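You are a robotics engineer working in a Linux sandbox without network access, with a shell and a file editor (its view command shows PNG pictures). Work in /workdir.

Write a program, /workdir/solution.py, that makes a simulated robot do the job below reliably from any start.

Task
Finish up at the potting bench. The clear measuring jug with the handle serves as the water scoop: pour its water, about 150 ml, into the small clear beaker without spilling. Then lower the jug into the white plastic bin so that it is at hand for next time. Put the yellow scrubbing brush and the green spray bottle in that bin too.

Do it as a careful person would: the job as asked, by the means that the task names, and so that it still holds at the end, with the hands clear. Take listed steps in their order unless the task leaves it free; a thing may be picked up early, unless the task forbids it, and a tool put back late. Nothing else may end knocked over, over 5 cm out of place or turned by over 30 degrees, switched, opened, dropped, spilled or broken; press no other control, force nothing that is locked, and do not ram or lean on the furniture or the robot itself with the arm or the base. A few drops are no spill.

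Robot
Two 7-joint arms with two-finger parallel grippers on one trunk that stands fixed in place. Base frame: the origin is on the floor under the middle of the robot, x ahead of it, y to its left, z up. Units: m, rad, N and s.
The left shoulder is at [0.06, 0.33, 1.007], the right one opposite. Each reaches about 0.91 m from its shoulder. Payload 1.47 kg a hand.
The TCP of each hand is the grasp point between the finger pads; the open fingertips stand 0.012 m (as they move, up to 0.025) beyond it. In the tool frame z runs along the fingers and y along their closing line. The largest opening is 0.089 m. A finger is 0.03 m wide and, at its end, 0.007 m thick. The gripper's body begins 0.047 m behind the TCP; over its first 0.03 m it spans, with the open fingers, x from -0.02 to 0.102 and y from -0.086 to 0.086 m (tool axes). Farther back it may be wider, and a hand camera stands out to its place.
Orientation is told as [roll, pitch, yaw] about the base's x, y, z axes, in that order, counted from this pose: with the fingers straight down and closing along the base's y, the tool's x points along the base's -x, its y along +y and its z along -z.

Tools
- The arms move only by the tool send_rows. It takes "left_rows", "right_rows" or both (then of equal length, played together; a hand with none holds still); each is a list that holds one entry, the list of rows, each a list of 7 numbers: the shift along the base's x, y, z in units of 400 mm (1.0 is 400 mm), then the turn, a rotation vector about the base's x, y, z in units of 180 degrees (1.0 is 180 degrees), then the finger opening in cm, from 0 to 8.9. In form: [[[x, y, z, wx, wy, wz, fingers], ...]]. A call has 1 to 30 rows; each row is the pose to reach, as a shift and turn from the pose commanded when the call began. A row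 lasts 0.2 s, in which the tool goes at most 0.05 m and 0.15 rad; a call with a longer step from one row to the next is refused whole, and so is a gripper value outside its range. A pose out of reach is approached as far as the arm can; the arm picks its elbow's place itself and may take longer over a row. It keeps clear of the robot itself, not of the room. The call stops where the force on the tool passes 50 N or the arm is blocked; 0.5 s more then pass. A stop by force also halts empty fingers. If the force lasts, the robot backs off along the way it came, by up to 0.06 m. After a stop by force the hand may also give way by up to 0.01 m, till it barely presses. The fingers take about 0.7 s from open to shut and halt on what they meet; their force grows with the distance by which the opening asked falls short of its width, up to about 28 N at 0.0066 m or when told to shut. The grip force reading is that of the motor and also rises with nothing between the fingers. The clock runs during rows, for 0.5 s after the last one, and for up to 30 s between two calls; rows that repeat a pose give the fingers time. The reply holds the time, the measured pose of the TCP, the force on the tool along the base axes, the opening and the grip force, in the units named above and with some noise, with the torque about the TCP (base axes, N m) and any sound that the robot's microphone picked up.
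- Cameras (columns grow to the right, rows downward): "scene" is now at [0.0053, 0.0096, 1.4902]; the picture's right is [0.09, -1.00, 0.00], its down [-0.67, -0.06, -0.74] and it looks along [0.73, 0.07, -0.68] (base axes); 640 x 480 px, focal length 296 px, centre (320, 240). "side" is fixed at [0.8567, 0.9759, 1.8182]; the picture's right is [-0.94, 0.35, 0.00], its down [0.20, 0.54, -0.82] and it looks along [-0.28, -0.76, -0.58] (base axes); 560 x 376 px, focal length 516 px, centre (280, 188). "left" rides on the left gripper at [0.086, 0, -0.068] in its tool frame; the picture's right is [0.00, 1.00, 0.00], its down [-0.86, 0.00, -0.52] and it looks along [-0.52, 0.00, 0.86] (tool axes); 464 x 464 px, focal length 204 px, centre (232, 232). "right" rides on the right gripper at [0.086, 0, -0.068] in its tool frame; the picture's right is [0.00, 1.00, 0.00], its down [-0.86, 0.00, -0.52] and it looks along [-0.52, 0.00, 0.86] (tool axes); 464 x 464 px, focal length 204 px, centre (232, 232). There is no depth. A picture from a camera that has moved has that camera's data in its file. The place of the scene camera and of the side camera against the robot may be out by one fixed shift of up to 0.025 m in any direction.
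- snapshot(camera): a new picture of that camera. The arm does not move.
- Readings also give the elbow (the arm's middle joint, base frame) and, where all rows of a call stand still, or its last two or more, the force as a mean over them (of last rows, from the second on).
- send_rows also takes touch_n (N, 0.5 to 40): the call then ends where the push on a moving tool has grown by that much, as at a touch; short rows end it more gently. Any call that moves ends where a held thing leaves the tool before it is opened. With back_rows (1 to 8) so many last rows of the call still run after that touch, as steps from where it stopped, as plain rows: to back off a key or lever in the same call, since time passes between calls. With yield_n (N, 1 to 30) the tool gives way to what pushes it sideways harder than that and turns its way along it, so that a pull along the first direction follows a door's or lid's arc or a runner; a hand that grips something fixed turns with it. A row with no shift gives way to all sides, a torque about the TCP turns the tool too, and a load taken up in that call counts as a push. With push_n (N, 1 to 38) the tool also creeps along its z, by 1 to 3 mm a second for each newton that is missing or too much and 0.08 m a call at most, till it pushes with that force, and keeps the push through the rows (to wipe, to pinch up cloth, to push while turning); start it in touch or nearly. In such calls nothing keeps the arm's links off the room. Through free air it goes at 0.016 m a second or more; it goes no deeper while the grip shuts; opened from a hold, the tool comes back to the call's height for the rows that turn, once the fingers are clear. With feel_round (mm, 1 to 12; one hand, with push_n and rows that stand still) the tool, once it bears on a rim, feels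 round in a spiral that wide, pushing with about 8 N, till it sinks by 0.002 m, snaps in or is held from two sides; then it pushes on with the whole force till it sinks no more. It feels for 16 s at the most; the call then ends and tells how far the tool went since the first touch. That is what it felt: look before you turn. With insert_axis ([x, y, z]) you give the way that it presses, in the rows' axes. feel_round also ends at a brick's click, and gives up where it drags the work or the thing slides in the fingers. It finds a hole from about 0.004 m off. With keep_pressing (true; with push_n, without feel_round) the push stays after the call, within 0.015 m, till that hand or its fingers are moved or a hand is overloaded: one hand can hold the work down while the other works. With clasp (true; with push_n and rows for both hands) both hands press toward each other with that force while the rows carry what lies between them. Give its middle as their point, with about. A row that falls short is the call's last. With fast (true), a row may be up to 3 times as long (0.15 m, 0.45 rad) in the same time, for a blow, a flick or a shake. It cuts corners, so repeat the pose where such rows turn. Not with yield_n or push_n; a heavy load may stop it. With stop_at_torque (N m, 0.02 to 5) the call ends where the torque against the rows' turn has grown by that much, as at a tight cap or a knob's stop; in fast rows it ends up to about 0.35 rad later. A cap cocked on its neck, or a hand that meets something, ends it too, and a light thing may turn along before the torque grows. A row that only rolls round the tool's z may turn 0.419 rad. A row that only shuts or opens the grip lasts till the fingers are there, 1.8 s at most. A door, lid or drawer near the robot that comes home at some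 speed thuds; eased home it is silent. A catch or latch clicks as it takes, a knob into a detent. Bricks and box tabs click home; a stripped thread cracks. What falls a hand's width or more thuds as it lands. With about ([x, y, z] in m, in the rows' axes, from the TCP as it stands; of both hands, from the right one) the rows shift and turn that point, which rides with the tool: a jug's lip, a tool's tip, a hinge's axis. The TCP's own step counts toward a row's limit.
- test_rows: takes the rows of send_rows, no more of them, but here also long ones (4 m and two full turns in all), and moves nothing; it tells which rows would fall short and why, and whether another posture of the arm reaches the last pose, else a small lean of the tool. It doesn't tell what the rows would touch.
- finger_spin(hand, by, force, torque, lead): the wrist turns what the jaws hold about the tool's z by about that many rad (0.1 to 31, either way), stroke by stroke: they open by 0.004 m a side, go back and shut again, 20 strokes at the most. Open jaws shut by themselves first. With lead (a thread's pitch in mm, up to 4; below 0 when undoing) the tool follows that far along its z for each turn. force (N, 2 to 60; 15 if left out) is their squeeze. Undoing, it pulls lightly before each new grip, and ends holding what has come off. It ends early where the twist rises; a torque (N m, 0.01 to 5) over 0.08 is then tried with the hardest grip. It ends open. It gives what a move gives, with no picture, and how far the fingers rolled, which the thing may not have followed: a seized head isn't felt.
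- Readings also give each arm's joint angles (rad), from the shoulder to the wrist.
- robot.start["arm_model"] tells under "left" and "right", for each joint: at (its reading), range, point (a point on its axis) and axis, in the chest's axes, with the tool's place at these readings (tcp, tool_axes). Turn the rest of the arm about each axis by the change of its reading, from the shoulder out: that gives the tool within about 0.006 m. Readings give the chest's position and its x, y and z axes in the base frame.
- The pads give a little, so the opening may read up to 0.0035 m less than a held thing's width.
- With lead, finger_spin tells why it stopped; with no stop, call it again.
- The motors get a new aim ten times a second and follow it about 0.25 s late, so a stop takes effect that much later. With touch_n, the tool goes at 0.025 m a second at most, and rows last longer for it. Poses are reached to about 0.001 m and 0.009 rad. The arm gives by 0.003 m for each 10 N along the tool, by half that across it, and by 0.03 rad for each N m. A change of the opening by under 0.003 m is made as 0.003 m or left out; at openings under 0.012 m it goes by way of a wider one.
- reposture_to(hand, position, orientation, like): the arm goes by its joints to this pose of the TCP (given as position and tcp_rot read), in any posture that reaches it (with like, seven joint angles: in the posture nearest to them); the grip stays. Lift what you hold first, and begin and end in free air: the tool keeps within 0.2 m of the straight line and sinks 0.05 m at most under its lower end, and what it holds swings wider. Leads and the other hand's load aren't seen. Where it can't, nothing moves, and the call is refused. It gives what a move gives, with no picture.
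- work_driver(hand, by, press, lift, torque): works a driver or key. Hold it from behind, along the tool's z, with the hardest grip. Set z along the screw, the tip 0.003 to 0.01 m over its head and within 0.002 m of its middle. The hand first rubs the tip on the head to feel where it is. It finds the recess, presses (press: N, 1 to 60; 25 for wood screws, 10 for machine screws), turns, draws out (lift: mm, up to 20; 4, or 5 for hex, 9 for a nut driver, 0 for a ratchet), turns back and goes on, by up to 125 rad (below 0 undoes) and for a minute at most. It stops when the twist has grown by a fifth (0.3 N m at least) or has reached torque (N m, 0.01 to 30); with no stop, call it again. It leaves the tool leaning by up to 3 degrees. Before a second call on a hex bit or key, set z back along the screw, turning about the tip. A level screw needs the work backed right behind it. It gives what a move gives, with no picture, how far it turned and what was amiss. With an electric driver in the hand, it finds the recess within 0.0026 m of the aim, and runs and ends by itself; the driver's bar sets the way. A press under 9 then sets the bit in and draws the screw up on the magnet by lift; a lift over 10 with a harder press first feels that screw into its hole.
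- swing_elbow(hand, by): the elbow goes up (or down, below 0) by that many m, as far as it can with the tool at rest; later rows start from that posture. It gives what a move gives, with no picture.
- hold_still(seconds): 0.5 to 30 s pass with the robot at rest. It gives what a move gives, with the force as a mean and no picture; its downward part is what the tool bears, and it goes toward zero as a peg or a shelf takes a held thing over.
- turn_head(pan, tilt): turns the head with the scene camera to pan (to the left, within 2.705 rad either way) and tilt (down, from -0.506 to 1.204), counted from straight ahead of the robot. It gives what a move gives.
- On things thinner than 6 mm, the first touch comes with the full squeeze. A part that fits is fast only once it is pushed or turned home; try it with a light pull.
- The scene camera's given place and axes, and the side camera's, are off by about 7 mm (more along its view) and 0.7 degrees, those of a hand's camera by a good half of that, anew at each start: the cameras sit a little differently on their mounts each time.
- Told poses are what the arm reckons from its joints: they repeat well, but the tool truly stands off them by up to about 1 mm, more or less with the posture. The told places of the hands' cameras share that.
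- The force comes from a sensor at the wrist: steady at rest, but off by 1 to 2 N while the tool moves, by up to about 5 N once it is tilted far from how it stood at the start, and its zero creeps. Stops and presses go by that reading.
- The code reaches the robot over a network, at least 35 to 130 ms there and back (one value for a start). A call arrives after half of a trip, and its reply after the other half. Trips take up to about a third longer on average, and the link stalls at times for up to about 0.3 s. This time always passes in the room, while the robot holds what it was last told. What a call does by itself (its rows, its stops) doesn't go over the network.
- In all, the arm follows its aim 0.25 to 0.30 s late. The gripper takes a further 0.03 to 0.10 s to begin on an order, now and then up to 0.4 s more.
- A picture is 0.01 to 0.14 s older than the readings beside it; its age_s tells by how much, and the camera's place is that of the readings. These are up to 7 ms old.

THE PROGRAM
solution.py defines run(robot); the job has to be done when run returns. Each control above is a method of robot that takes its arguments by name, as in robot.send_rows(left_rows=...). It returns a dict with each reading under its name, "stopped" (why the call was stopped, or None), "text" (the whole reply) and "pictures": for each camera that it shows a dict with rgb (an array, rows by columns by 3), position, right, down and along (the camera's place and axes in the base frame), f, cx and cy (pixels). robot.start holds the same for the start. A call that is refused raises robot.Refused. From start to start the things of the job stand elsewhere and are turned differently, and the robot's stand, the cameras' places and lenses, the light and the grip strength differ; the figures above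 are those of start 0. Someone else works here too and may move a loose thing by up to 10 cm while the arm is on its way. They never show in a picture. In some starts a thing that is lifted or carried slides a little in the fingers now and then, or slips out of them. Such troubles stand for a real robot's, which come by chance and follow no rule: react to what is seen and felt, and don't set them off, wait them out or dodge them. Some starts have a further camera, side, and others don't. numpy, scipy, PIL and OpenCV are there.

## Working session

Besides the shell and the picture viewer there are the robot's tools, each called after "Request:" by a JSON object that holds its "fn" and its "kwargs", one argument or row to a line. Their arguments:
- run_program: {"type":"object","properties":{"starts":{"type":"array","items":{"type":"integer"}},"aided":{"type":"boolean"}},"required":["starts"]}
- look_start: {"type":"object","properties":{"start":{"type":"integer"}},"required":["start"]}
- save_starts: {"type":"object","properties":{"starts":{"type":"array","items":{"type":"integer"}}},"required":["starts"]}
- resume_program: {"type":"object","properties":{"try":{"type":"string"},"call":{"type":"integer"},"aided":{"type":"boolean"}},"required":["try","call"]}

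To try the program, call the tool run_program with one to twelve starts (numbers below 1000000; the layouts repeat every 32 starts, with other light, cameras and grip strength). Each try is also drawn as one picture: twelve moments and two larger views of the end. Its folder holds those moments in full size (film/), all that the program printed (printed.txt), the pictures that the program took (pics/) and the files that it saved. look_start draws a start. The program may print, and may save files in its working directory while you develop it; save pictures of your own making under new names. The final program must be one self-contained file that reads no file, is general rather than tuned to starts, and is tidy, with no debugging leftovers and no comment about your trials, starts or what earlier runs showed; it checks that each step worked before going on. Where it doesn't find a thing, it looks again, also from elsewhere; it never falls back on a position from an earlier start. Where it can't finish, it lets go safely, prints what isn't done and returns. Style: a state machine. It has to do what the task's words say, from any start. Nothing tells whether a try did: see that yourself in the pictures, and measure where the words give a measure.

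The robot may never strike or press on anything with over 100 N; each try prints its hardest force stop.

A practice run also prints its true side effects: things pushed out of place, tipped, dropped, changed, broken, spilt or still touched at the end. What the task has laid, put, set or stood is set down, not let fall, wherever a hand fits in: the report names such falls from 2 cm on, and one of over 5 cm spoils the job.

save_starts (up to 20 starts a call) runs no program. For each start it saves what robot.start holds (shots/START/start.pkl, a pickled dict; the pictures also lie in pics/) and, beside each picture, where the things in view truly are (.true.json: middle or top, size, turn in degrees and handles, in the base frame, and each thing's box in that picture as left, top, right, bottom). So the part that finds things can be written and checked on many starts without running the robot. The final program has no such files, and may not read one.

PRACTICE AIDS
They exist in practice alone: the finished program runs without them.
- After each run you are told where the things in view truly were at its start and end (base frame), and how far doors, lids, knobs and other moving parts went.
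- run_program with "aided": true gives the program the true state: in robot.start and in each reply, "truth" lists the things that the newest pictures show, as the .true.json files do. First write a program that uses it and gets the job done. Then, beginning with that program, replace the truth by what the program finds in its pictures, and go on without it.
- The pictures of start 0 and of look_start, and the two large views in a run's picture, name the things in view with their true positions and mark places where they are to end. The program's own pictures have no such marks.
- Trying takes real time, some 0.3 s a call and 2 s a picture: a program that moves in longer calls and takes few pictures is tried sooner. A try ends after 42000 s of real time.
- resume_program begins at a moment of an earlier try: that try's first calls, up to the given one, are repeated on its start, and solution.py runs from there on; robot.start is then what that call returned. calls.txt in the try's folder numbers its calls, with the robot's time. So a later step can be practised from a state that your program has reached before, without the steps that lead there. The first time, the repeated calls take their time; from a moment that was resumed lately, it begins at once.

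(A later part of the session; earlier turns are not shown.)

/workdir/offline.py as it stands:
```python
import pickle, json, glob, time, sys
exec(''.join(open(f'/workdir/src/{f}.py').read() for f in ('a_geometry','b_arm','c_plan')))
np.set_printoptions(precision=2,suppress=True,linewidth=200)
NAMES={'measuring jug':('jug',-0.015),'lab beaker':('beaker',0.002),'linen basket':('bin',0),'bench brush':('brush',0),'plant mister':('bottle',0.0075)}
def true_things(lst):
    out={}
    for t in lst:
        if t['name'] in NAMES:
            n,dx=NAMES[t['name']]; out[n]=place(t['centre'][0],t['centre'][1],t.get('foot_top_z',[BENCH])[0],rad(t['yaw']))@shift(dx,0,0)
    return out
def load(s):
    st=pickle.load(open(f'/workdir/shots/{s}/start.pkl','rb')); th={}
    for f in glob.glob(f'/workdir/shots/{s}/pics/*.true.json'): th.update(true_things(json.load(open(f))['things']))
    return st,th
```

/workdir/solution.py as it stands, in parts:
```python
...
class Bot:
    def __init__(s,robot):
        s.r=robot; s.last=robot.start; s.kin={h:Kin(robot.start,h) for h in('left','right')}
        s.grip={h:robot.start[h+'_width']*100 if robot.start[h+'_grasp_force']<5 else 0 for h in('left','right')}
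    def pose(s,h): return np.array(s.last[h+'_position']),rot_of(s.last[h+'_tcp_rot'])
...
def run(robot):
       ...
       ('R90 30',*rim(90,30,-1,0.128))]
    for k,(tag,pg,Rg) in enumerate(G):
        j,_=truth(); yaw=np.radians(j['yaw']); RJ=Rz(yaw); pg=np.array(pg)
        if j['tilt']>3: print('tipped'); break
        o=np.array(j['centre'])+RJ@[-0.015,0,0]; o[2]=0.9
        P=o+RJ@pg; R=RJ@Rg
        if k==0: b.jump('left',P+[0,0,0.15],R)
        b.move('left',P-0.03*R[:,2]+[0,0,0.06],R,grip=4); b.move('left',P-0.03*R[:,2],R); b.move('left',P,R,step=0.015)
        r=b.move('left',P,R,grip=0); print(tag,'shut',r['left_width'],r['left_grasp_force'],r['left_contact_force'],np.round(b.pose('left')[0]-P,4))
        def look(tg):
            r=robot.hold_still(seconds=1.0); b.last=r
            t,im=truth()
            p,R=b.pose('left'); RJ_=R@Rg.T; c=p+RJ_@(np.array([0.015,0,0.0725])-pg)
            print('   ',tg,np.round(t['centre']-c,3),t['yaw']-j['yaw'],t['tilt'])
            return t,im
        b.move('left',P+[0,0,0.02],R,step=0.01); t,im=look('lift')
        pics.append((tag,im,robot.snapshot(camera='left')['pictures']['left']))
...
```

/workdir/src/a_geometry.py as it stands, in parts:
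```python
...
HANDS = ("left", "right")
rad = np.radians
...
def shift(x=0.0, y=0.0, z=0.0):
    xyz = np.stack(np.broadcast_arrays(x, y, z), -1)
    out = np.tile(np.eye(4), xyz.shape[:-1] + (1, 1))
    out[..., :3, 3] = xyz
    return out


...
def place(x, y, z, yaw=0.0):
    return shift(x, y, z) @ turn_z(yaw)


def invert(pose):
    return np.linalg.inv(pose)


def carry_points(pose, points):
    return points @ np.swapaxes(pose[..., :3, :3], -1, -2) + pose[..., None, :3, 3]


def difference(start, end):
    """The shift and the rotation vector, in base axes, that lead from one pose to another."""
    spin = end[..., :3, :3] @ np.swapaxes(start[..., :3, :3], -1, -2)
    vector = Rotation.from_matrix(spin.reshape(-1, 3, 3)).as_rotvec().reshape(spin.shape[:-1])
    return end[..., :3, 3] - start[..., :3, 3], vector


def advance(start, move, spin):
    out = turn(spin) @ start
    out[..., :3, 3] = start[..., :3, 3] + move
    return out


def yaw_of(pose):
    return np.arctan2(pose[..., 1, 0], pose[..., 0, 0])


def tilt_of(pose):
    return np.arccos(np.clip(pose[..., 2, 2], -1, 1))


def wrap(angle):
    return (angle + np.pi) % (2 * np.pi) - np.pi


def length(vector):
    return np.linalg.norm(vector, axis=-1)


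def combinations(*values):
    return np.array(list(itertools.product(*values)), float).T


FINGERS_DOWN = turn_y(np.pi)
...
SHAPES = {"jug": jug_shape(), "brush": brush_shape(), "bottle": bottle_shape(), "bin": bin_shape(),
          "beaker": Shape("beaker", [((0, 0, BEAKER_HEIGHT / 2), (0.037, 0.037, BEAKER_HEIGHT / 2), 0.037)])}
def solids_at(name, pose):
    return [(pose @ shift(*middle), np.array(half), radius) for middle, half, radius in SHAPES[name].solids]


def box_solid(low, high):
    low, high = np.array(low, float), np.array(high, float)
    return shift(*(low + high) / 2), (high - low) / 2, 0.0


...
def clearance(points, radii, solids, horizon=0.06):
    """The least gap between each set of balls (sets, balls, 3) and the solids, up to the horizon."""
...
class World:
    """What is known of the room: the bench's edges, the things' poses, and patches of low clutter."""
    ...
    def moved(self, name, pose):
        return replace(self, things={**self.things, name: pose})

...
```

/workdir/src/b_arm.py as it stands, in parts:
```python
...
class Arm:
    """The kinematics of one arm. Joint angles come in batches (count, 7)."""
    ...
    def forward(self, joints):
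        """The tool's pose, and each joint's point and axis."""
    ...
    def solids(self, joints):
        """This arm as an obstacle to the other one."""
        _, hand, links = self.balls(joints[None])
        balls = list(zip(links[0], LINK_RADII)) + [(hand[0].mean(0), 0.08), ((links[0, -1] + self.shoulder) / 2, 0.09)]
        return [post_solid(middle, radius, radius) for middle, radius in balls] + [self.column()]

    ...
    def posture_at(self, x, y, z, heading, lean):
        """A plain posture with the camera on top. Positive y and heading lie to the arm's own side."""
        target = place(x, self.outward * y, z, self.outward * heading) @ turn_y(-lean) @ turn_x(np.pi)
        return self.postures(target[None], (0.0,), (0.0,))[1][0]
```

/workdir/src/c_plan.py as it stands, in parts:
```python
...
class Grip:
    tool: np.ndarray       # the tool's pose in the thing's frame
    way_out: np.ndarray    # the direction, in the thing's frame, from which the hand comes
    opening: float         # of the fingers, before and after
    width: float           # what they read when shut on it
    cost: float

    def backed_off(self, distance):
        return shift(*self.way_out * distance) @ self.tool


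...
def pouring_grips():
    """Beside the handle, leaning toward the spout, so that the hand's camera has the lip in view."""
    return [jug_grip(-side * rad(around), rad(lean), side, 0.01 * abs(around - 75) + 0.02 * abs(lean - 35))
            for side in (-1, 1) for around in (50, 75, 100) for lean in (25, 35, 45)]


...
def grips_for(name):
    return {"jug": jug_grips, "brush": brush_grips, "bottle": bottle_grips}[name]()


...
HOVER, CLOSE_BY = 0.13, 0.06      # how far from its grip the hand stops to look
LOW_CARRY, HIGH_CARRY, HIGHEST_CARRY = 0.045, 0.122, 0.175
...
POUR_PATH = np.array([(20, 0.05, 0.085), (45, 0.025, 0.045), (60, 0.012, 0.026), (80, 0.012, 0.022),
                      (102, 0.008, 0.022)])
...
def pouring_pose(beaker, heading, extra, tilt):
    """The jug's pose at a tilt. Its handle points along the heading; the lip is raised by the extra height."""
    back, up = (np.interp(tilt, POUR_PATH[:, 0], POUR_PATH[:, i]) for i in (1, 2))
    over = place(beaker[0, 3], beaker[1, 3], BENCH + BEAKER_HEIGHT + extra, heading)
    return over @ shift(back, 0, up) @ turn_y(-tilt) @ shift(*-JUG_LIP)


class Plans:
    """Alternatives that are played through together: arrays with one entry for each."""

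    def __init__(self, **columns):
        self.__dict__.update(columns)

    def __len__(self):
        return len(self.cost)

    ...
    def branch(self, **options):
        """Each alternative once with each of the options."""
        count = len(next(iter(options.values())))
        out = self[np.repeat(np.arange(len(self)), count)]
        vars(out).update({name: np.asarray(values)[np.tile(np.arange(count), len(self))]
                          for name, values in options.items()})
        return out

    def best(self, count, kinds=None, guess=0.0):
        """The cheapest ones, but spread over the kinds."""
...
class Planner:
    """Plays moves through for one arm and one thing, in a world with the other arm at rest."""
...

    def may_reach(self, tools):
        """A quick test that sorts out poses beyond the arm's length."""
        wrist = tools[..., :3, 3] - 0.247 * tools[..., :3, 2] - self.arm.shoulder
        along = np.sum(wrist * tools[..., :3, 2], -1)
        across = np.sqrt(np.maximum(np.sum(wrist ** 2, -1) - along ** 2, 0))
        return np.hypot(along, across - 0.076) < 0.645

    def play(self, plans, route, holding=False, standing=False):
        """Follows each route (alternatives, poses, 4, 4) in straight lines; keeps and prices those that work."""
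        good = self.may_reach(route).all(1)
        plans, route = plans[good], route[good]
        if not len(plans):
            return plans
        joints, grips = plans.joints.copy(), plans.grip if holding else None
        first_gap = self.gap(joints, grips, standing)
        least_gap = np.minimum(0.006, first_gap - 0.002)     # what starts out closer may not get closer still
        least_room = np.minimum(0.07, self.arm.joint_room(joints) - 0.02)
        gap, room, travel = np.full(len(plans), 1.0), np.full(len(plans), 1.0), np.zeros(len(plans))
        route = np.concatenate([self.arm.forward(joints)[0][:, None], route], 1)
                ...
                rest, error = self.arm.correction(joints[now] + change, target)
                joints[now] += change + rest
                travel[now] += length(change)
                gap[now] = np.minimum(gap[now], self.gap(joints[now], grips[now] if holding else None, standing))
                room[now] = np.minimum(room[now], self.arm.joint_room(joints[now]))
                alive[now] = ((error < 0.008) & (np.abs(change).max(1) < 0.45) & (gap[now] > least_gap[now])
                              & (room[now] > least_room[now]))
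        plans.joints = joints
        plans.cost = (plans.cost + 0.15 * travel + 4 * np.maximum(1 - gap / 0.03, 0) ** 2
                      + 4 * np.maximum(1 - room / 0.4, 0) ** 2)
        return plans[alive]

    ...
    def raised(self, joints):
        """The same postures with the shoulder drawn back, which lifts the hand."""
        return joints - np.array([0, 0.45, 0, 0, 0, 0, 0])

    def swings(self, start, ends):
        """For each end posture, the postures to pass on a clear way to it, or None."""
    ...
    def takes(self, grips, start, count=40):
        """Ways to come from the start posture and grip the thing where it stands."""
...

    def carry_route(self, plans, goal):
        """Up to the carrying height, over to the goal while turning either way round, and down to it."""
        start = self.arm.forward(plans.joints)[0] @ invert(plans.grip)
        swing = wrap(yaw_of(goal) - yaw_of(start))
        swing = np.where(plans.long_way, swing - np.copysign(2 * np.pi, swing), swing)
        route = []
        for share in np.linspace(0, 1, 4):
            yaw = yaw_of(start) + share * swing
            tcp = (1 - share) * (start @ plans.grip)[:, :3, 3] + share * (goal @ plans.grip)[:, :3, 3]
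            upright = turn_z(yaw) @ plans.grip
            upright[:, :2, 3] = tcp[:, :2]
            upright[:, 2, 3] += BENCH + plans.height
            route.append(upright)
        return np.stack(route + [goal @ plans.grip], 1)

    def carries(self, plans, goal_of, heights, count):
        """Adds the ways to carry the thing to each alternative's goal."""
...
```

```bash
cd /workdir/src; python3 - <<'E'
s=open('c_plan.py').read()
a=s.index('    def may_reach'); b=s.index('    def play(')
s=s[:a]+'''    def stretch(self, tools):
        """How far the arm must stretch at the least for these poses: 0 at ease, 1 at its full length."""
        wrist = tools[..., :3, 3] - 0.247 * tools[..., :3, 2] - self.arm.shoulder
        along = np.sum(wrist * tools[..., :3, 2], -1)
        across = np.sqrt(np.maximum(np.sum(wrist ** 2, -1) - along ** 2, 0))
        return np.maximum(np.hypot(along, across - 0.076) - 0.55, 0) / 0.095

'''+s[b:]
s=s.replace("good = self.may_reach(route).all(1)\n        plans, route","good = self.stretch(route).max(1) < 1\n        plans, route")
s=s.replace('''        plans.cost = (plans.cost + 0.15 * travel + 4 * np.maximum(1 - gap / 0.03, 0) ** 2
                      + 4 * np.maximum(1 - room / 0.4, 0) ** 2)''','''        plans.cost = plans.cost + 0.15 * travel + gap_cost(gap) + 4 * np.maximum(1 - room / 0.4, 0) ** 2''')
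s=s.replace('''class Plans:''','''def gap_cost(gap):
    return 5 * np.maximum(1 - gap / 0.03, 0) ** 2


def cell_of(poses):
    """A number that is the same for poses close together."""
    return (np.round(poses[:, :2, 3] / 0.03) @ (1000, 10) + np.round(yaw_of(poses) / rad(60))).astype(int)


class Plans:''')
a=s.index('    def carry_route')
s=s[:a]+'''    def carries(self, plans, heights, shorts, count):
        """Adds the carry to each alternative's goal: up, over while turning either way round, and down.

        The high part may end short of the goal, which saves reach. The most promising are played through.
        """
        height, short, long_way = combinations(heights, shorts, (0, 1))
        start = self.arm.forward(plans.joints)[0] @ invert(plans.grip)
        plans.start = start
        plans = plans.branch(height=height, short=short, long_way=long_way > 0)
        swing = wrap(yaw_of(plans.goal) - yaw_of(plans.start))
        plans.swing = np.where(plans.long_way, swing - np.copysign(2 * np.pi, swing), swing)
        plans = plans[np.abs(plans.swing) < 4.5]
        if not len(plans):
            return plans
        first, last = (plans.start @ plans.grip)[:, :2, 3], (plans.goal @ plans.grip)[:, :2, 3]
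        outward = last - self.arm.shoulder[:2]
        last = last - plans.short[:, None] * outward / length(outward)[:, None]
        route = []
        for share in np.linspace(0, 1, 4):
            tool = place(0, 0, BENCH + plans.height, yaw_of(plans.start) + share * plans.swing) @ plans.grip
            tool[:, :2, 3] = first + share * (last - first)
            route.append(tool)
        plans.route = np.stack(route + [shift(z=plans.last_drop) @ plans.goal @ plans.grip,
                                        plans.goal @ plans.grip], 1)
        plans.cost = plans.cost + 6 * plans.height + 8 * plans.short
        stretch = self.stretch(plans.route).max(1)
        guess = (0.4 * np.abs(plans.swing) + 3 * stretch ** 2)[stretch < 1]
        plans = plans[stretch < 1]
        plans = plans.best(count, plans.kind, guess)
        return self.play(plans, plans.route, holding=True)

    def hand_fits(self, plans, poses):
        """The alternatives in which hand, wrist and thing are clear and in reach with the thing at these poses."""
        tools = poses @ plans.grip
        balls = np.vstack([HAND_BALLS, WRIST_BALLS])
        good = self.stretch(tools) < 1
        if good.any():
            good[good] = clearance(carry_points(tools[good], balls[:, :3]), balls[:, 3], self.room) > 0.006
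        return good

    def thing_gap(self, poses):
        return clearance(carry_points(poses, SHAPES[self.name].points), 0.0, self.around)

    def pours(self, plans, count=30):
        """Adds the carry to the beaker and the pour, which ends where it began."""
        beaker = self.world.things["beaker"]
        heading, extra = combinations(rad(np.arange(0, 360, 15)), (0.0, 0.02))
        free = np.all([self.thing_gap(pouring_pose(beaker, heading, extra, tilt)) > 0.006
                       for tilt in POUR_PATH[:, 0]], 0)
        if not (free.any() and len(plans)):
            return plans[:0]
        plans = plans.branch(heading=heading[free], extra=extra[free], last_drop=np.zeros(free.sum()))
        plans.cost = plans.cost + 60 * plans.extra
        for tilt in POUR_PATH[::-1, 0]:
            plans.goal = pouring_pose(beaker, plans.heading, plans.extra, tilt)
            plans = plans[self.hand_fits(plans, plans.goal)]
        plans.kind = plans.choice * 100 + np.round(plans.heading / rad(30))
        plans = self.carries(plans, (LOW_CARRY, HIGH_CARRY), (0.0,), 1200)
        plans.at_beaker = plans.joints
        plans = self.pour_through(plans)
        plans.joints = plans.at_beaker
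        return plans.best(count, plans.choice)

    def pour_through(self, plans):
        beaker = self.world.things["beaker"]
        route = [pouring_pose(beaker, plans.heading, plans.extra, tilt) @ plans.grip for tilt in POUR_PATH[:, 0]]
        return self.play(plans, np.stack(route, 1), holding=True)

    def sets_down(self, plans, spots, costs, heights, shorts):
        """Adds the carry to one of the spots (poses of the thing), and the way out of the open hand."""
        if not (len(plans) and len(spots)):
            return plans[:0]
        plans = plans.branch(goal=spots, spot_cost=costs, kind=cell_of(spots), last_drop=np.full(len(spots), 0.035))
        plans.cost = plans.cost + plans.spot_cost
        plans = plans[self.hand_fits(plans, plans.goal)]
        plans = self.carries(plans.best(6000, plans.kind), heights, shorts, 1500)
        plans.at_goal = plans.joints
        away = plans.goal @ shift(*(plans.way_out * HOVER).T) @ plans.grip
        plans = self.play(plans, away[:, None])
        return plans.best(200, plans.kind)

    def stows(self, plans):
        """Adds the carry to a free spot in the bin."""
        x, y, yaw = combinations(np.linspace(-0.11, 0.11, 15), np.linspace(-0.14, 0.14, 19), rad(np.arange(0, 360, 30)))
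        spots = self.world.things["bin"] @ place(x, y, BIN_FLOOR, yaw)
        spots = spots[self.thing_gap(spots) > 0.012]
        return self.sets_down(plans, spots, np.zeros(len(spots)), (HIGH_CARRY, HIGHEST_CARRY), (0.0, 0.05))

    def shifts(self, plans, handy):
        """Adds the carry to a free spot on the bench, if possible near the handy place."""
        x, y, yaw = combinations(self.world.front + np.arange(0.08, 0.45, 0.04), np.arange(-0.44, 0.5, 0.04),
                                 rad(np.arange(0, 360, 30)))
        spots = place(x, y, BENCH, yaw)
        points = carry_points(spots, SHAPES[self.name].points)
        in_bin = (np.abs((invert(self.world.things["bin"]) @ spots)[:, :2, 3]) < BIN_HALF).all(1)
        gap = self.thing_gap(spots)
        free = ~in_bin & (gap > 0.025) & (points[..., 0].min(1) > self.world.front + 0.01)
        costs = 12 * length(spots[:, :2, 3] - handy) + 30 * (0.06 - gap)
        return self.sets_down(plans, spots[free], costs[free], (LOW_CARRY, HIGH_CARRY), (0.0,))

    def sweep(self, plans):
        """Balls that cover what arm and thing pass through toward the end of each carry."""
        _, hand, links = self.arm.balls(plans.at_goal)
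        route = plans.route[:, 1:] @ invert(plans.grip)[:, None]
        thing = carry_points(route, SHAPES[self.name].points).reshape(len(plans), -1, 3)
        return np.concatenate([thing, hand, links], 1), np.r_[np.zeros(thing.shape[1]), HAND_BALLS[:, 3], LINK_RADII]


def leave_room(name, plans, later):
    """Orders the ways to stow a thing, adding what each costs the (planner, plans) of the things that follow."""
    later = [(planner.name, ways, planner.sweep(ways)) for planner, ways in later if len(ways)]

    def hindrance(placed, spots, sweep):
        gap = np.array([clearance(*sweep, solids_at(placed, spot)) for spot in spots])
        return np.where(gap > 0.012, gap_cost(gap), 12.0)

    costs = [ways.cost + hindrance(name, plans.goal, sweep) for _, ways, sweep in later]
    if len(later) == 2:
        between = hindrance(later[0][0], later[0][1].goal, later[1][2])
        costs = [costs[0] + np.array([(between + row).min(1) for row in costs[1]])]
    if costs:
        plans.cost = plans.cost + costs[0].min(1)
    return plans.best(len(plans))


'''
open('c_plan.py','w').write(s)
E
cd ..; cat > op1.py <<'E'
from offline import *
for s in map(int,sys.argv[1:]) if len(sys.argv)>1 else range(32):
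    st,th=load(s); arms={h:Arm(st,h) for h in HANDS}
    far=max(carry_points(th['bin'],SHAPES['bin'].parts[0][1])[:,0].max()+0.02,th['bottle'][0,3]+0.06,0.9)
    w=World(far-0.6,-0.65,th,[])
    park={h:arms[h].posture_at(0.2,0.62,1.27,0.6,0.3) for h in HANDS}
    look={h:arms[h].posture_at(0.40,0.33,1.27,-0.3,0.5) for h in HANDS}
    def P(h,n,w): 
        o='left' if h=='right' else 'right'; return Planner(arms[h],w,arms[o].solids(park[o]),n)
    def direct(h,n,w):
        p=P(h,n,w); return p,p.stows(p.takes(grips_for(n),look[h],8))
    t=time.time(); msg=f'{s}: '
    p=P('left','jug',w); a=p.takes(pouring_grips(),look['left']); b=p.pours(a)
    c=p.stows(b.best(8,b.choice))
    msg+=f'jug {len(a)} {len(b)} {len(c)} '
    if len(b): msg+=f'pour {b.cost[0]:.1f} '
    if not len(c):
        w=w.moved('jug',place(0.45,0.05,BENCH,0)); msg+='R '; c=direct('right','jug',w)[1]
    if len(c): 
        c0=c.cost.min(); c=leave_room('jug',c,[direct('right','brush',w),direct('left','bottle',w)])
        msg+=f'cost {c0:.1f} {c.cost[0]:.1f} g{c.choice[0]} '; w=w.moved('jug',c.goal[0])
    msg+=f'({time.time()-t:.0f}s) | '
    for h,n in (('right','brush'),('left','bottle')):
        t=time.time(); c=direct(h,n,w)[1]
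        msg+=f'{n} {len(c)} '
        if len(c): 
            if n=='brush': c=leave_room(n,c,[direct('left','bottle',w)])
            msg+=f'cost {c.cost[0]:.1f} g{c.choice[0]} '; w=w.moved(n,c.goal[0])
        msg+=f'({time.time()-t:.0f}s) | '
    print(msg,flush=True)
E
export OMP_NUM_THREADS=1; (timeout 550 python3 op1.py `seq 0 15` > v/o1.txt 2>&1 &) ; timeout 550 python3 op1.py `seq 16 31` > v/o2.txt 2>&1; sleep 10; cat v/o1.txt v/o2.txt
```

```text
0: jug 40 30 200 pour 2.0 cost 3.6 5.4 g13 (6s) | brush 200 cost 6.9 g8 (4s) | bottle 129 cost 4.8 g12 (1s) | 
1: jug 5 30 200 pour 2.6 cost 5.5 12.8 g15 (11s) | brush 200 cost 6.6 g8 (3s) | bottle 200 cost 4.6 g13 (1s) | 
2: jug 20 30 136 pour 2.2 cost 5.2 8.8 g6 (10s) | brush 200 cost 3.5 g7 (5s) | bottle 106 cost 1.8 g5 (0s) | 
3: jug 40 0 0 R cost 1.4 4.7 g13 (13s) | brush 200 cost 3.1 g7 (5s) | bottle 200 cost 1.5 g3 (1s) | 
4: jug 9 30 93 pour 1.9 cost 5.0 9.7 g6 (8s) | brush 200 cost 3.9 g7 (5s) | bottle 200 cost 1.9 g11 (1s) | 
5: jug 40 30 0 pour 2.1 R cost 1.5 8.6 g13 (10s) | brush 200 cost 7.1 g7 (2s) | bottle 24 cost 5.4 g5 (0s) | 
6: jug 3 6 184 pour 3.5 cost 6.3 9.9 g15 (10s) | brush 200 cost 3.5 g2 (5s) | bottle 200 cost 1.9 g11 (1s) | 
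7: jug 26 30 200 pour 2.0 cost 3.6 13.7 g10 (12s) | brush 200 cost 9.8 g3 (4s) | bottle 200 cost 7.5 g5 (1s) | 
8: jug 40 30 200 pour 1.5 cost 3.8 15.2 g14 (11s) | brush 200 cost 7.0 g2 (5s) | bottle 159 cost 5.0 g15 (1s) | 
9: jug 40 30 200 pour 1.7 cost 3.2 6.6 g5 (12s) | brush 200 cost 3.1 g2 (5s) | bottle 200 cost 1.6 g4 (1s) | 
10: jug 0 0 0 R cost 1.5 4.8 g1 (12s) | brush 200 cost 3.5 g2 (5s) | bottle 200 cost 1.9 g4 (1s) | 
11: jug 37 30 136 pour 1.6 cost 4.1 7.8 g8 (4s) | brush 116 cost 14.5 g2 (1s) | bottle 6 cost 8.7 g12 (0s) | 
12: jug 40 30 3 pour 2.1 cost 7.0 11.3 g16 (7s) | brush 200 cost 4.0 g2 (4s) | bottle 144 cost 2.2 g11 (1s) | 
13: jug 40 30 200 pour 1.7 cost 3.4 7.8 g13 (12s) | brush 200 cost 3.3 g2 (5s) | bottle 200 cost 1.5 g9 (1s) | 
14: jug 40 30 200 pour 1.7 cost 3.4 7.2 g13 (13s) | brush 200 cost 3.5 g2 (5s) | bottle 200 cost 1.7 g11 (2s) | 
15: jug 40 30 200 pour 2.2 cost 3.8 7.8 g3 (12s) | brush 200 cost 3.6 g7 (4s) | bottle 200 cost 1.6 g10 (1s) | 
16: jug 40 30 200 pour 1.4 cost 3.3 7.5 g5 (12s) | brush 200 cost 3.8 g7 (5s) | bottle 179 cost 1.9 g10 (1s) | 
17: jug 40 30 200 pour 2.4 cost 4.2 8.7 g16 (12s) | brush 200 cost 4.2 g7 (5s) | bottle 200 cost 1.6 g3 (1s) | 
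18: jug 40 2 140 pour 2.9 cost 5.5 16.7 g15 (9s) | brush 200 cost 7.4 g2 (5s) | bottle 200 cost 5.7 g15 (1s) | 
19: jug 40 30 200 pour 1.8 cost 3.3 6.8 g4 (12s) | brush 157 cost 3.5 g7 (3s) | bottle 200 cost 1.6 g10 (1s) | 
20: jug 40 30 200 pour 1.5 cost 2.9 6.3 g13 (13s) | brush 200 cost 3.3 g2 (6s) | bottle 200 cost 1.6 g10 (2s) | 
21: jug 40 30 200 pour 2.1 cost 3.9 8.7 g6 (11s) | brush 200 cost 3.6 g7 (5s) | bottle 200 cost 1.8 g5 (1s) | 
22: jug 40 30 200 pour 1.4 cost 3.2 7.2 g5 (11s) | brush 200 cost 4.0 g2 (3s) | bottle 122 cost 2.3 g4 (1s) | 
23: jug 13 12 200 pour 3.3 cost 4.7 6.9 g15 (6s) | brush 200 cost 6.3 g7 (4s) | bottle 200 cost 4.6 g13 (1s) | 
24: jug 40 8 200 pour 4.0 cost 5.7 9.2 g15 (12s) | brush 200 cost 3.2 g7 (5s) | bottle 200 cost 1.5 g3 (1s) | 
25: jug 40 30 200 pour 1.9 cost 3.4 6.9 g10 (12s) | brush 200 cost 3.2 g2 (5s) | bottle 200 cost 1.6 g11 (1s) | 
26: jug 40 30 104 pour 2.3 cost 5.4 9.5 g17 (8s) | brush 200 cost 4.3 g2 (2s) | bottle 44 cost 2.5 g11 (0s) | 
27: jug 40 30 200 pour 1.4 cost 3.6 8.3 g5 (11s) | brush 200 cost 3.9 g7 (4s) | bottle 84 cost 2.3 g5 (0s) | 
28: jug 40 10 40 pour 6.0 cost 10.2 15.5 g8 (6s) | brush 200 cost 5.7 g8 (1s) | bottle 10 cost 3.7 g5 (0s) | 
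29: jug 40 30 200 pour 3.3 cost 5.7 9.2 g3 (12s) | brush 200 cost 3.9 g7 (5s) | bottle 200 cost 1.8 g3 (2s) | 
30: jug 40 30 200 pour 1.7 cost 3.5 7.8 g8 (13s) | brush 200 cost 3.7 g2 (5s) | bottle 200 cost 2.1 g11 (1s) | 
31: jug 38 30 200 pour 2.6 cost 4.1 12.3 g1 (12s) | brush 200 cost 6.6 g2 (5s) | bottle 200 cost 5.0 g13 (1s) | 
```

```bash
cd /workdir/src; cat > e_body.py <<'E'
# ---------------------------------------------------------------- driving the robot

class Trouble(Exception):
    """A step did not go as it should."""


class Body:
    """The robot's controls, with the latest readings."""

    def __init__(self, robot):
        self.robot = robot
        self.readings = dict(robot.start)
        self.arms = {hand: Arm(robot.start, hand) for hand in HANDS}
        self.fingers = {hand: self.width(hand) for hand in HANDS}     # the opening last asked for

    def call(self, control, **arguments):
        try:
            reply = getattr(self.robot, control)(**arguments)
        except self.robot.Refused as refusal:
            raise Trouble(f"{control} was refused: {refusal}") from refusal
        self.readings.update(reply)
        return reply

    def tool(self, hand):
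        pose = shift(*self.readings[hand + "_position"])
        pose[:3, :3] = Rotation.from_euler("xyz", self.readings[hand + "_tcp_rot"]).as_matrix()
        return pose @ FINGERS_DOWN

    def joints(self, hand):
        return np.array(self.readings[hand + "_joint angles"])

    def width(self, hand):
        return self.readings[hand + "_width"]

    def load(self, hand, seconds=1.0):
        """The downward force on the hand at rest. Only differences at one attitude of the tool mean much."""
        return -self.call("hold_still", seconds=seconds)[hand + "_contact_force"][2]

    def send(self, hand, poses, **options):
        """One call that leads through the poses, a row for each. Returns why it stopped, if it did."""
        move, spin = difference(self.tool(hand), np.array(poses))
        rows = np.c_[move / 0.4, spin / np.pi, np.full(len(poses), min(100 * self.fingers[hand], 8.9))]
        return self.call("send_rows", **{hand + "_rows": [rows.tolist()]}, **options)["stopped"]

    def rows_to(self, hand, route, pace, twist):
        poses, start = [], self.tool(hand)
        for end in route:
            move, spin = difference(start, end)
            count = int(max(length(move) / pace, length(spin) / twist)) + 1
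            poses += [advance(start, move * k / count, spin * k / count) for k in range(1, count + 1)]
            start = end
        return poses

    def follow(self, hand, route, pace=0.03, twist=0.1, **options):
        """Moves in straight lines through the route's poses. Pace (m) and twist (rad) are the steps of a row."""
        poses = self.rows_to(hand, route, pace, twist)
        for part in np.array_split(poses, -(-len(poses) // 28)):
            stopped = self.send(hand, part, **options)
            if stopped:
                raise Trouble(f"the {hand} hand was stopped: {stopped}")
            move, spin = difference(self.tool(hand), part[-1])
            if length(move) > 0.008 or length(spin) > 0.06:
                raise Trouble(f"the {hand} hand fell short by {length(move):.3f} m")

    def lower_to_touch(self, hand, depth):
        """Goes straight down, gently, until something bears the load. Returns whether it did."""
        poses = self.rows_to(hand, [shift(z=-depth) @ self.tool(hand)], 0.002, 0.1)
        return any(self.send(hand, part, touch_n=3.5) for part in np.array_split(poses, -(-len(poses) // 30)))

    def set_fingers(self, hand, opening):
        self.fingers[hand] = opening
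        self.send(hand, [self.tool(hand)])
        self.call("hold_still", seconds=0.5)
        return self.width(hand)

    def swing(self, hand, joints):
        """Goes to a posture by the joints."""
        tool = self.arms[hand].forward(joints[None])[0][0]
        angles = Rotation.from_matrix((tool @ invert(FINGERS_DOWN))[:3, :3]).as_euler("xyz")
        reply = self.call("reposture_to", hand=hand, position=tool[:3, 3].tolist(), orientation=angles.tolist(),
                          like=joints.tolist())
        if reply["stopped"]:
            raise Trouble(f"the {hand} arm was stopped: {reply['stopped']}")

    def picture(self, camera):
        return self.call("snapshot", camera=camera)["pictures"][camera]


E
cat > d_eyes_aided.py <<'E'
NAMES={'measuring jug':('jug',-0.015),'lab beaker':('beaker',0.002),'linen basket':('bin',0),'bench brush':('brush',0),'plant mister':('bottle',0.0075)}
class Eyes:
    def __init__(self, body):
        self.body=body; self.known={}; self.raw={}
    def look(self,camera):
        p=self.body.picture(camera); self.seen=set()
        for t in self.body.readings['truth']:
            if t['name'] in NAMES:
                n,dx=NAMES[t['name']]; self.raw[n]=t; self.seen.add(n)
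                self.known[n]=place(t['centre'][0],t['centre'][1],t['foot_top_z'][0],rad(t['yaw']))@shift(dx,0,0)
        return p
    def survey(self, views, world):
        th=dict(self.known)
        for n,t in self.raw.items():
            if t['tilt']>5: print('TILTED',t)
        far=max(carry_points(th['bin'],SHAPES['bin'].parts[0][1])[:,0].max()+0.02,th['bottle'][0,3]+0.06,0.9) if world is None else world.wall
        return World(far-0.6,-0.6,th,[box_solid((far-0.45,0.44,0.9),(far-0.15,0.75,0.94))])
    def refine(self,name,view,world):
        return self.known[name]
    def in_hand(self,name,view,tool,grip):
        t=self.raw[name]; exp=tool@invert(grip); dx=[v[1] for v in NAMES.values() if v[0]==name][0]
        c=carry_points(exp,np.array([[-dx,0,t['size'][2]/2 if tilt_of(exp)<0.3 else {'jug':.0725,'brush':.042,'bottle':.1125}[name]]]))[0]
        print('   in hand',name,name in self.seen,'off',np.round(t['centre']-c,3),'yaw',round(np.degrees(wrap(rad(t['yaw'])-yaw_of(exp)))),'tilt',t['tilt'],round(np.degrees(tilt_of(exp))))
        return grip

E
cat > f_job.py <<'E'
# ---------------------------------------------------------------- the job

STOW_ORDER = ("jug", "brush", "bottle")
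MOST_GRIPS = 6          # for one thing
MOST_TROUBLES = 25
REGRIP_COST = 8.0


def other(hand):
    return HANDS[hand == "left"]


def has_moved(before, now, distance, angle):
    move, spin = difference(before, now)
    return length(move) > distance or length(spin) > angle


@dataclass
class Errand:
    """What one hand is about to do with one thing."""
    name: str
    hand: str
    grip: Grip
    hover: np.ndarray               # the posture from which it comes
    spot: np.ndarray = None         # where on the bench to set it down for a new grip
    hold: np.ndarray = None         # the tool's pose in the thing's frame, while it is held


class Job:
    """The state machine. Each state is a method that does one step, checks it, and returns the next state."""

    def __init__(self, robot):
        self.body = Body(robot)
        self.eyes = Eyes(self.body)
        arms = self.body.arms
        self.lookout = {hand: arms[hand].posture_at(0.40, 0.33, 1.27, -0.3, 0.5) for hand in HANDS}
        self.parked = {hand: arms[hand].posture_at(0.20, 0.62, 1.27, 0.6, 0.3) for hand in HANDS}
        self.world = None
        self.errand = None
        self.poured = False
        self.grips_taken = dict.fromkeys(STOW_ORDER, 0)
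        self.given_up = {}

    def run(self):
        state, troubles = self.begin, 0
        while state:
            print(f"{self.body.readings['time_s']:.0f} s: {state.__name__}")
            try:
                state = state()
            except Trouble as trouble:
                print("  trouble:", trouble)
                troubles += 1
                state = self.recover if troubles < 4 else None

    # ---- helpers

    def planner(self, hand, name=None, world=None, other_joints=None):
        rest = self.parked[other(hand)] if other_joints is None else other_joints
        return Planner(self.body.arms[hand], world or self.world, self.body.arms[other(hand)].solids(rest), name)

    def swing_to(self, hand, joints, name=None):
        """Takes an empty hand to a posture, by a clear way."""
        now = self.body.joints(hand)
        if np.abs(now - joints).max() < 0.15:
            return
        planner = self.planner(hand, name, other_joints=self.body.joints(other(hand)))
        way = planner.swings(now, joints[None])[0]
        if way is None:
            print('  no clear swing')
            way = [planner.raised(now), joints]
        for posture in way:
            self.body.swing(hand, posture)

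    def held_plans(self):
        errand = self.errand
        return Plans(cost=np.zeros(1), choice=np.zeros(1, int), joints=self.body.joints(errand.hand)[None],
                     grip=errand.hold[None], way_out=errand.grip.way_out[None])

    def ways_to_stow(self, name, hand, world):
        planner = self.planner(hand, name, world)
        return planner, planner.stows(planner.takes(grips_for(name), self.lookout[hand], 8))

    def later_ways(self, name):
        """The ways to stow the things that come after this one, each by the hand nearer to it."""
        names = [later for later in STOW_ORDER[STOW_ORDER.index(name) + 1:] if not self.world.in_bin(later)]
        world = replace(self.world, things={key: pose for key, pose in self.world.things.items() if key != name})
        return [self.ways_to_stow(later, HANDS[int(world.things[later][1, 3] < 0)], world) for later in names]

    def ways_on(self, name, hand, world):
        """The grips, and the ways in which this hand can do all that is next for the thing, best first."""
        planner = self.planner(hand, name, world)
        if name == "jug" and not self.poured:
            grips = pouring_grips()
            pours = planner.pours(planner.takes(grips, self.lookout[hand]))
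            pours = pours.best(8, pours.choice)
            pours.pour_number = np.arange(len(pours))
            stows = planner.stows(pours)
            costs = pours.cost + REGRIP_COST
            if len(stows):
                np.minimum.at(costs, stows.pour_number, stows.cost)
            pours.cost = costs
            return grips, pours.best(len(pours))
        return grips_for(name), self.ways_to_stow(name, hand, world)[1]

    def way_to_regrip(self, name, plans_of):
        """A way to set the thing down on the bench so that one of the hands can go on with it."""
        options = []
        for hand, taker in itertools.product(plans_of, HANDS):
            handy = (0.48, 0.13 * self.body.arms[taker].outward)
            ways = self.planner(hand, name).shifts(plans_of[hand], handy)
            if len(ways):
                ways = ways.best(8, np.round(yaw_of(ways.goal) / rad(60)))
                options += [(ways.cost[k] + 0.5 * k, hand, taker, ways[k:k + 1]) for k in range(len(ways))]
        best = (np.inf, None, None)
        for cost, hand, taker, way in sorted(options, key=lambda option: option[0]):
            if cost + 4 > best[0]:
                break
            onward = self.ways_on(name, taker, self.world.moved(name, way.goal[0]))[1]
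            if len(onward) and cost + onward.cost.min() < best[0]:
                best = (cost + onward.cost.min(), hand, way)
        return best

    def look_at(self, name):
        """Finds a standing thing anew from the working hand. Returns how it stood before."""
        before = self.world.things[name]
        now = self.eyes.refine(name, self.eyes.look(self.errand.hand), self.world)
        if now is None:
            raise Trouble(f"the {SHAPES[name].label} is not where it was")
        self.world = self.world.moved(name, now)
        return before, now

    def check_hold(self):
        """Checks that the thing is still in the fingers, and measures how it sits there."""
        errand, body = self.errand, self.body
        if abs(body.width(errand.hand) - errand.grip.width) > 0.005:
            print('   width', body.width(errand.hand))
            if body.width(errand.hand) < 0.002:
                raise Trouble(f"the {SHAPES[errand.name].label} is no longer in the fingers")
        view = self.eyes.look(errand.hand)
        errand.hold = self.eyes.in_hand(errand.name, view, body.tool(errand.hand), errand.hold)
        return view

    # ---- states

    def begin(self):
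        self.body.call("turn_head", pan=0.0, tilt=0.72)
        for hand in HANDS:
            self.body.swing(hand, self.lookout[hand])
        return self.survey

    def survey(self):
        self.errand = None
        if self.world:
            for hand in sorted(HANDS, key=lambda h: -self.body.tool(h)[0, 3]):
                self.swing_to(hand, self.lookout[hand])
        views = [self.eyes.look(camera) for camera in ("scene", *HANDS)]
        self.world = self.eyes.survey(views, self.world)
        return self.choose

    def choose(self):
        todo = [name for name in STOW_ORDER if not self.world.in_bin(name) and name not in self.given_up]
        if not todo:
            return self.finish
        name = todo[0]
        options = []
        for hand in HANDS:
            grips, ways = self.ways_on(name, hand, self.world)
            if len(ways):
                if name != "jug" or self.poured:
                    alone = ways.cost.min()
                    ways = leave_room(name, ways, self.later_ways(name))
                    ways.cost += alone - ways.cost[0]
                options.append((ways.cost[0], Errand(name, hand, grips[ways.choice[0]], ways.hover[0])))
        if min([cost for cost, _ in options], default=np.inf) > REGRIP_COST + 6:
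            grips = grips_for(name)
            takes = {hand: self.planner(hand, name).takes(grips, self.lookout[hand], 10) for hand in HANDS}
            cost, hand, way = self.way_to_regrip(name, takes)
            if way:
                options.append((cost + 4, Errand(name, hand, grips[way.choice[0]], way.hover[0], way.goal[0])))
        print('  ', name, [(round(c, 1), e.hand, e.spot is not None) for c, e in options])
        if not options or self.grips_taken[name] >= MOST_GRIPS:
            self.given_up[name] = "out of reach"
            return self.choose
        self.errand = min(options, key=lambda option: option[0])[1]
        return self.approach

    def approach(self):
        errand, body = self.errand, self.body
        self.swing_to(other(errand.hand), self.parked[other(errand.hand)])
        self.swing_to(errand.hand, errand.hover)
        body.set_fingers(errand.hand, errand.grip.opening)
        planned = self.world.things[errand.name]
        for distance in (CLOSE_BY, None):
            _, now = self.look_at(errand.name)
            if has_moved(planned, now, 0.025, rad(15)):
                print('   MOVED', errand.name, distance)
                self.back_away()
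                return self.survey
            if distance:
                body.follow(errand.hand, [now @ errand.grip.backed_off(distance)], pace=0.02)
        return self.take

    def back_away(self):
        errand, body = self.errand, self.body
        tool = body.tool(errand.hand)
        direction = (tool @ invert(errand.grip.tool))[:3, :3] @ errand.grip.way_out
        body.follow(errand.hand, [shift(*direction * 0.05) @ tool], pace=0.02)

    def take(self):
        errand, body = self.errand, self.body
        pose = self.world.things[errand.name]
        self.grips_taken[errand.name] += 1
        body.follow(errand.hand, [pose @ errand.grip.backed_off(CLOSE_BY)], pace=0.015)
        body.follow(errand.hand, [pose @ errand.grip.tool], pace=0.005, touch_n=4)
        empty = body.load(errand.hand)
        width = body.set_fingers(errand.hand, 0.0)
        print('   width', width, errand.grip.width, body.readings[errand.hand + '_grasp_force'], body.readings[errand.hand + '_contact_force'])
        errand.hold = errand.grip.tool
        self.check_hold()
        body.follow(errand.hand, [shift(z=0.03) @ body.tool(errand.hand)], pace=0.008)
        print('   weight', body.load(errand.hand) - empty)
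        self.check_hold()
        return self.bring_to_beaker if errand.name == "jug" and not self.poured and errand.spot is None else self.bring

    def bring_to_beaker(self):
        errand, body = self.errand, self.body
        planner = self.planner(errand.hand, "jug")
        pours = planner.pours(self.held_plans(), 8)
        if not len(pours):
            print('   no pour')
            return self.bring
        pours.pour_number = np.arange(len(pours))
        stows, costs = planner.stows(pours), pours.cost + REGRIP_COST
        if len(stows):
            np.minimum.at(costs, stows.pour_number, stows.cost)
        self.pour_plan = pours[np.argmin(costs, keepdims=True)]
        body.follow(errand.hand, self.pour_plan.route[0], pace=0.02, twist=0.08)
        return self.pour

    def pour(self):
        errand, body, plan = self.errand, self.body, self.pour_plan
        planned = self.world.things["beaker"]

        def tip(degrees, twist):
            route = pouring_pose(self.world.things["beaker"], plan.heading[0], plan.extra[0], rad(degrees))
            body.follow(errand.hand, route @ errand.hold, pace=0.015, twist=twist)

        full = body.load(errand.hand)
        for degrees in ([30, 45], [52, 58], [62, 66, 70], [74, 78], [82, 88], [95, 102]):
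            view = self.check_hold()
            now = self.eyes.refine("beaker", view, self.world)
            self.world = self.world.moved("beaker", now)
            if length((now - planned)[:2, 3]) > 0.02:
                print('   MOVED beaker', degrees)
                if degrees[0] > 30:
                    tip([45, 20], 0.06)
                return self.bring_to_beaker
            tip(degrees, 0.05 if degrees[0] < 60 else 0.01)
        body.call("hold_still", seconds=2.5)
        self.check_hold()
        tip([80, 60, 45, 20], 0.08)
        print('   poured', full - body.load(errand.hand))
        self.check_hold()
        self.poured = True
        return self.bring

    def bring(self):
        errand, body = self.errand, self.body
        planner = self.planner(errand.hand, errand.name)
        ways = []
        if errand.spot is not None:
            ways = planner.sets_down(self.held_plans(), errand.spot[None], [0.0], (LOW_CARRY, HIGH_CARRY), (0.0,))
        elif errand.name != "jug" or self.poured:
            ways = planner.stows(self.held_plans())
            if len(ways):
                ways = leave_room(errand.name, ways, self.later_ways(errand.name))
                print('   stow cost', ways.cost[0])
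        if not len(ways):
            ways = self.way_to_regrip(errand.name, {errand.hand: self.held_plans()})[2]
            if ways is None:
                raise Trouble("no way on")
        self.goal = ways.goal[0]
        body.follow(errand.hand, ways.route[0, :4], pace=0.025)
        self.check_hold()
        before, now = self.look_at("bin")
        if has_moved(before, now, 0.01, rad(4)):
            print('   MOVED bin')
            return self.bring
        body.follow(errand.hand, ways.route[0, 4:5], pace=0.015)
        return self.set_down

    def set_down(self):
        errand, body = self.errand, self.body
        self.check_hold()
        body.follow(errand.hand, [shift(z=0.015) @ self.goal @ errand.hold], pace=0.008)
        touched = body.lower_to_touch(errand.hand, 0.03)
        print('   touch', touched, body.readings['stopped'], (body.tool(errand.hand) @ invert(errand.hold))[2, 3], body.readings[errand.hand + '_contact_force'])
        self.world = self.world.moved(errand.name, self.goal)
        body.set_fingers(errand.hand, errand.grip.opening)
        errand.hold = None
        body.follow(errand.hand, [self.goal @ errand.grip.backed_off(HOVER)], pace=0.02)
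        self.eyes.look(errand.hand)
        return self.survey

    def recover(self):
        errand, body = self.errand, self.body
        self.eyes.look(errand.hand); self.eyes.look('scene')
        print('   ', body.readings['text'][:0], body.width(errand.hand), self.eyes.raw[errand.name])
        if errand.hold is not None and body.width(errand.hand) > 0.002:
            body.lower_to_touch(errand.hand, 0.2)
        body.set_fingers(errand.hand, errand.grip.opening)
        self.back_away()
        self.back_away()
        return self.survey

    def finish(self):
        print('given up', self.given_up)
        return None


def run(robot):
    Job(robot).run()
E
cat > z_record.py <<'E'


_run = run
def run(robot):
    import pickle, inspect, traceback
    log=[]
    class Spy:
        start=robot.start; Refused=robot.Refused
        def __getattr__(s,n):
            f=getattr(robot,n)
            def g(**k):
                r=f(**k)
                if n=='snapshot':
                    tags=[fr.function for fr in inspect.stack()[1:9]]
                    e=job.errand
                    pics={c:{**p,'rgb':cv2.imencode('.png',p['rgb'])[1]} for c,p in r['pictures'].items()}
                    log.append(dict(tags=tags,camera=k['camera'],pictures=pics,truth=r.get('truth'),readings={a:b for a,b in job.body.readings.items() if a not in('pictures','truth','text','arm_model')},
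                        errand=e and dict(name=e.name,hand=e.hand,hold=e.hold,grip=e.grip.tool),world=job.world and dict(vars(job.world))))
                return r
            return g
    job=Job(Spy())
    try: job.run()
    finally: pickle.dump((robot.start,log),open('log.pkl','wb'))
E
cd ..; cat > build.sh <<'E'
#!/bin/bash
cd /workdir/src
case $1 in
 aided) cat a_geometry.py b_arm.py c_plan.py d_eyes_aided.py e_body.py f_job.py z_record.py > ../solution.py;;
 record) cat a_geometry.py b_arm.py c_plan.py d_eyes.py e_body.py f_job.py z_record.py > ../solution.py;;
 *) cat a_geometry.py b_arm.py c_plan.py d_eyes.py e_body.py f_job.py > ../solution.py;;
esac
python3 -m py_compile ../solution.py && wc -l ../solution.py
E
chmod +x build.sh; ./build.sh aided
```

```text
1189 ../solution.py
```

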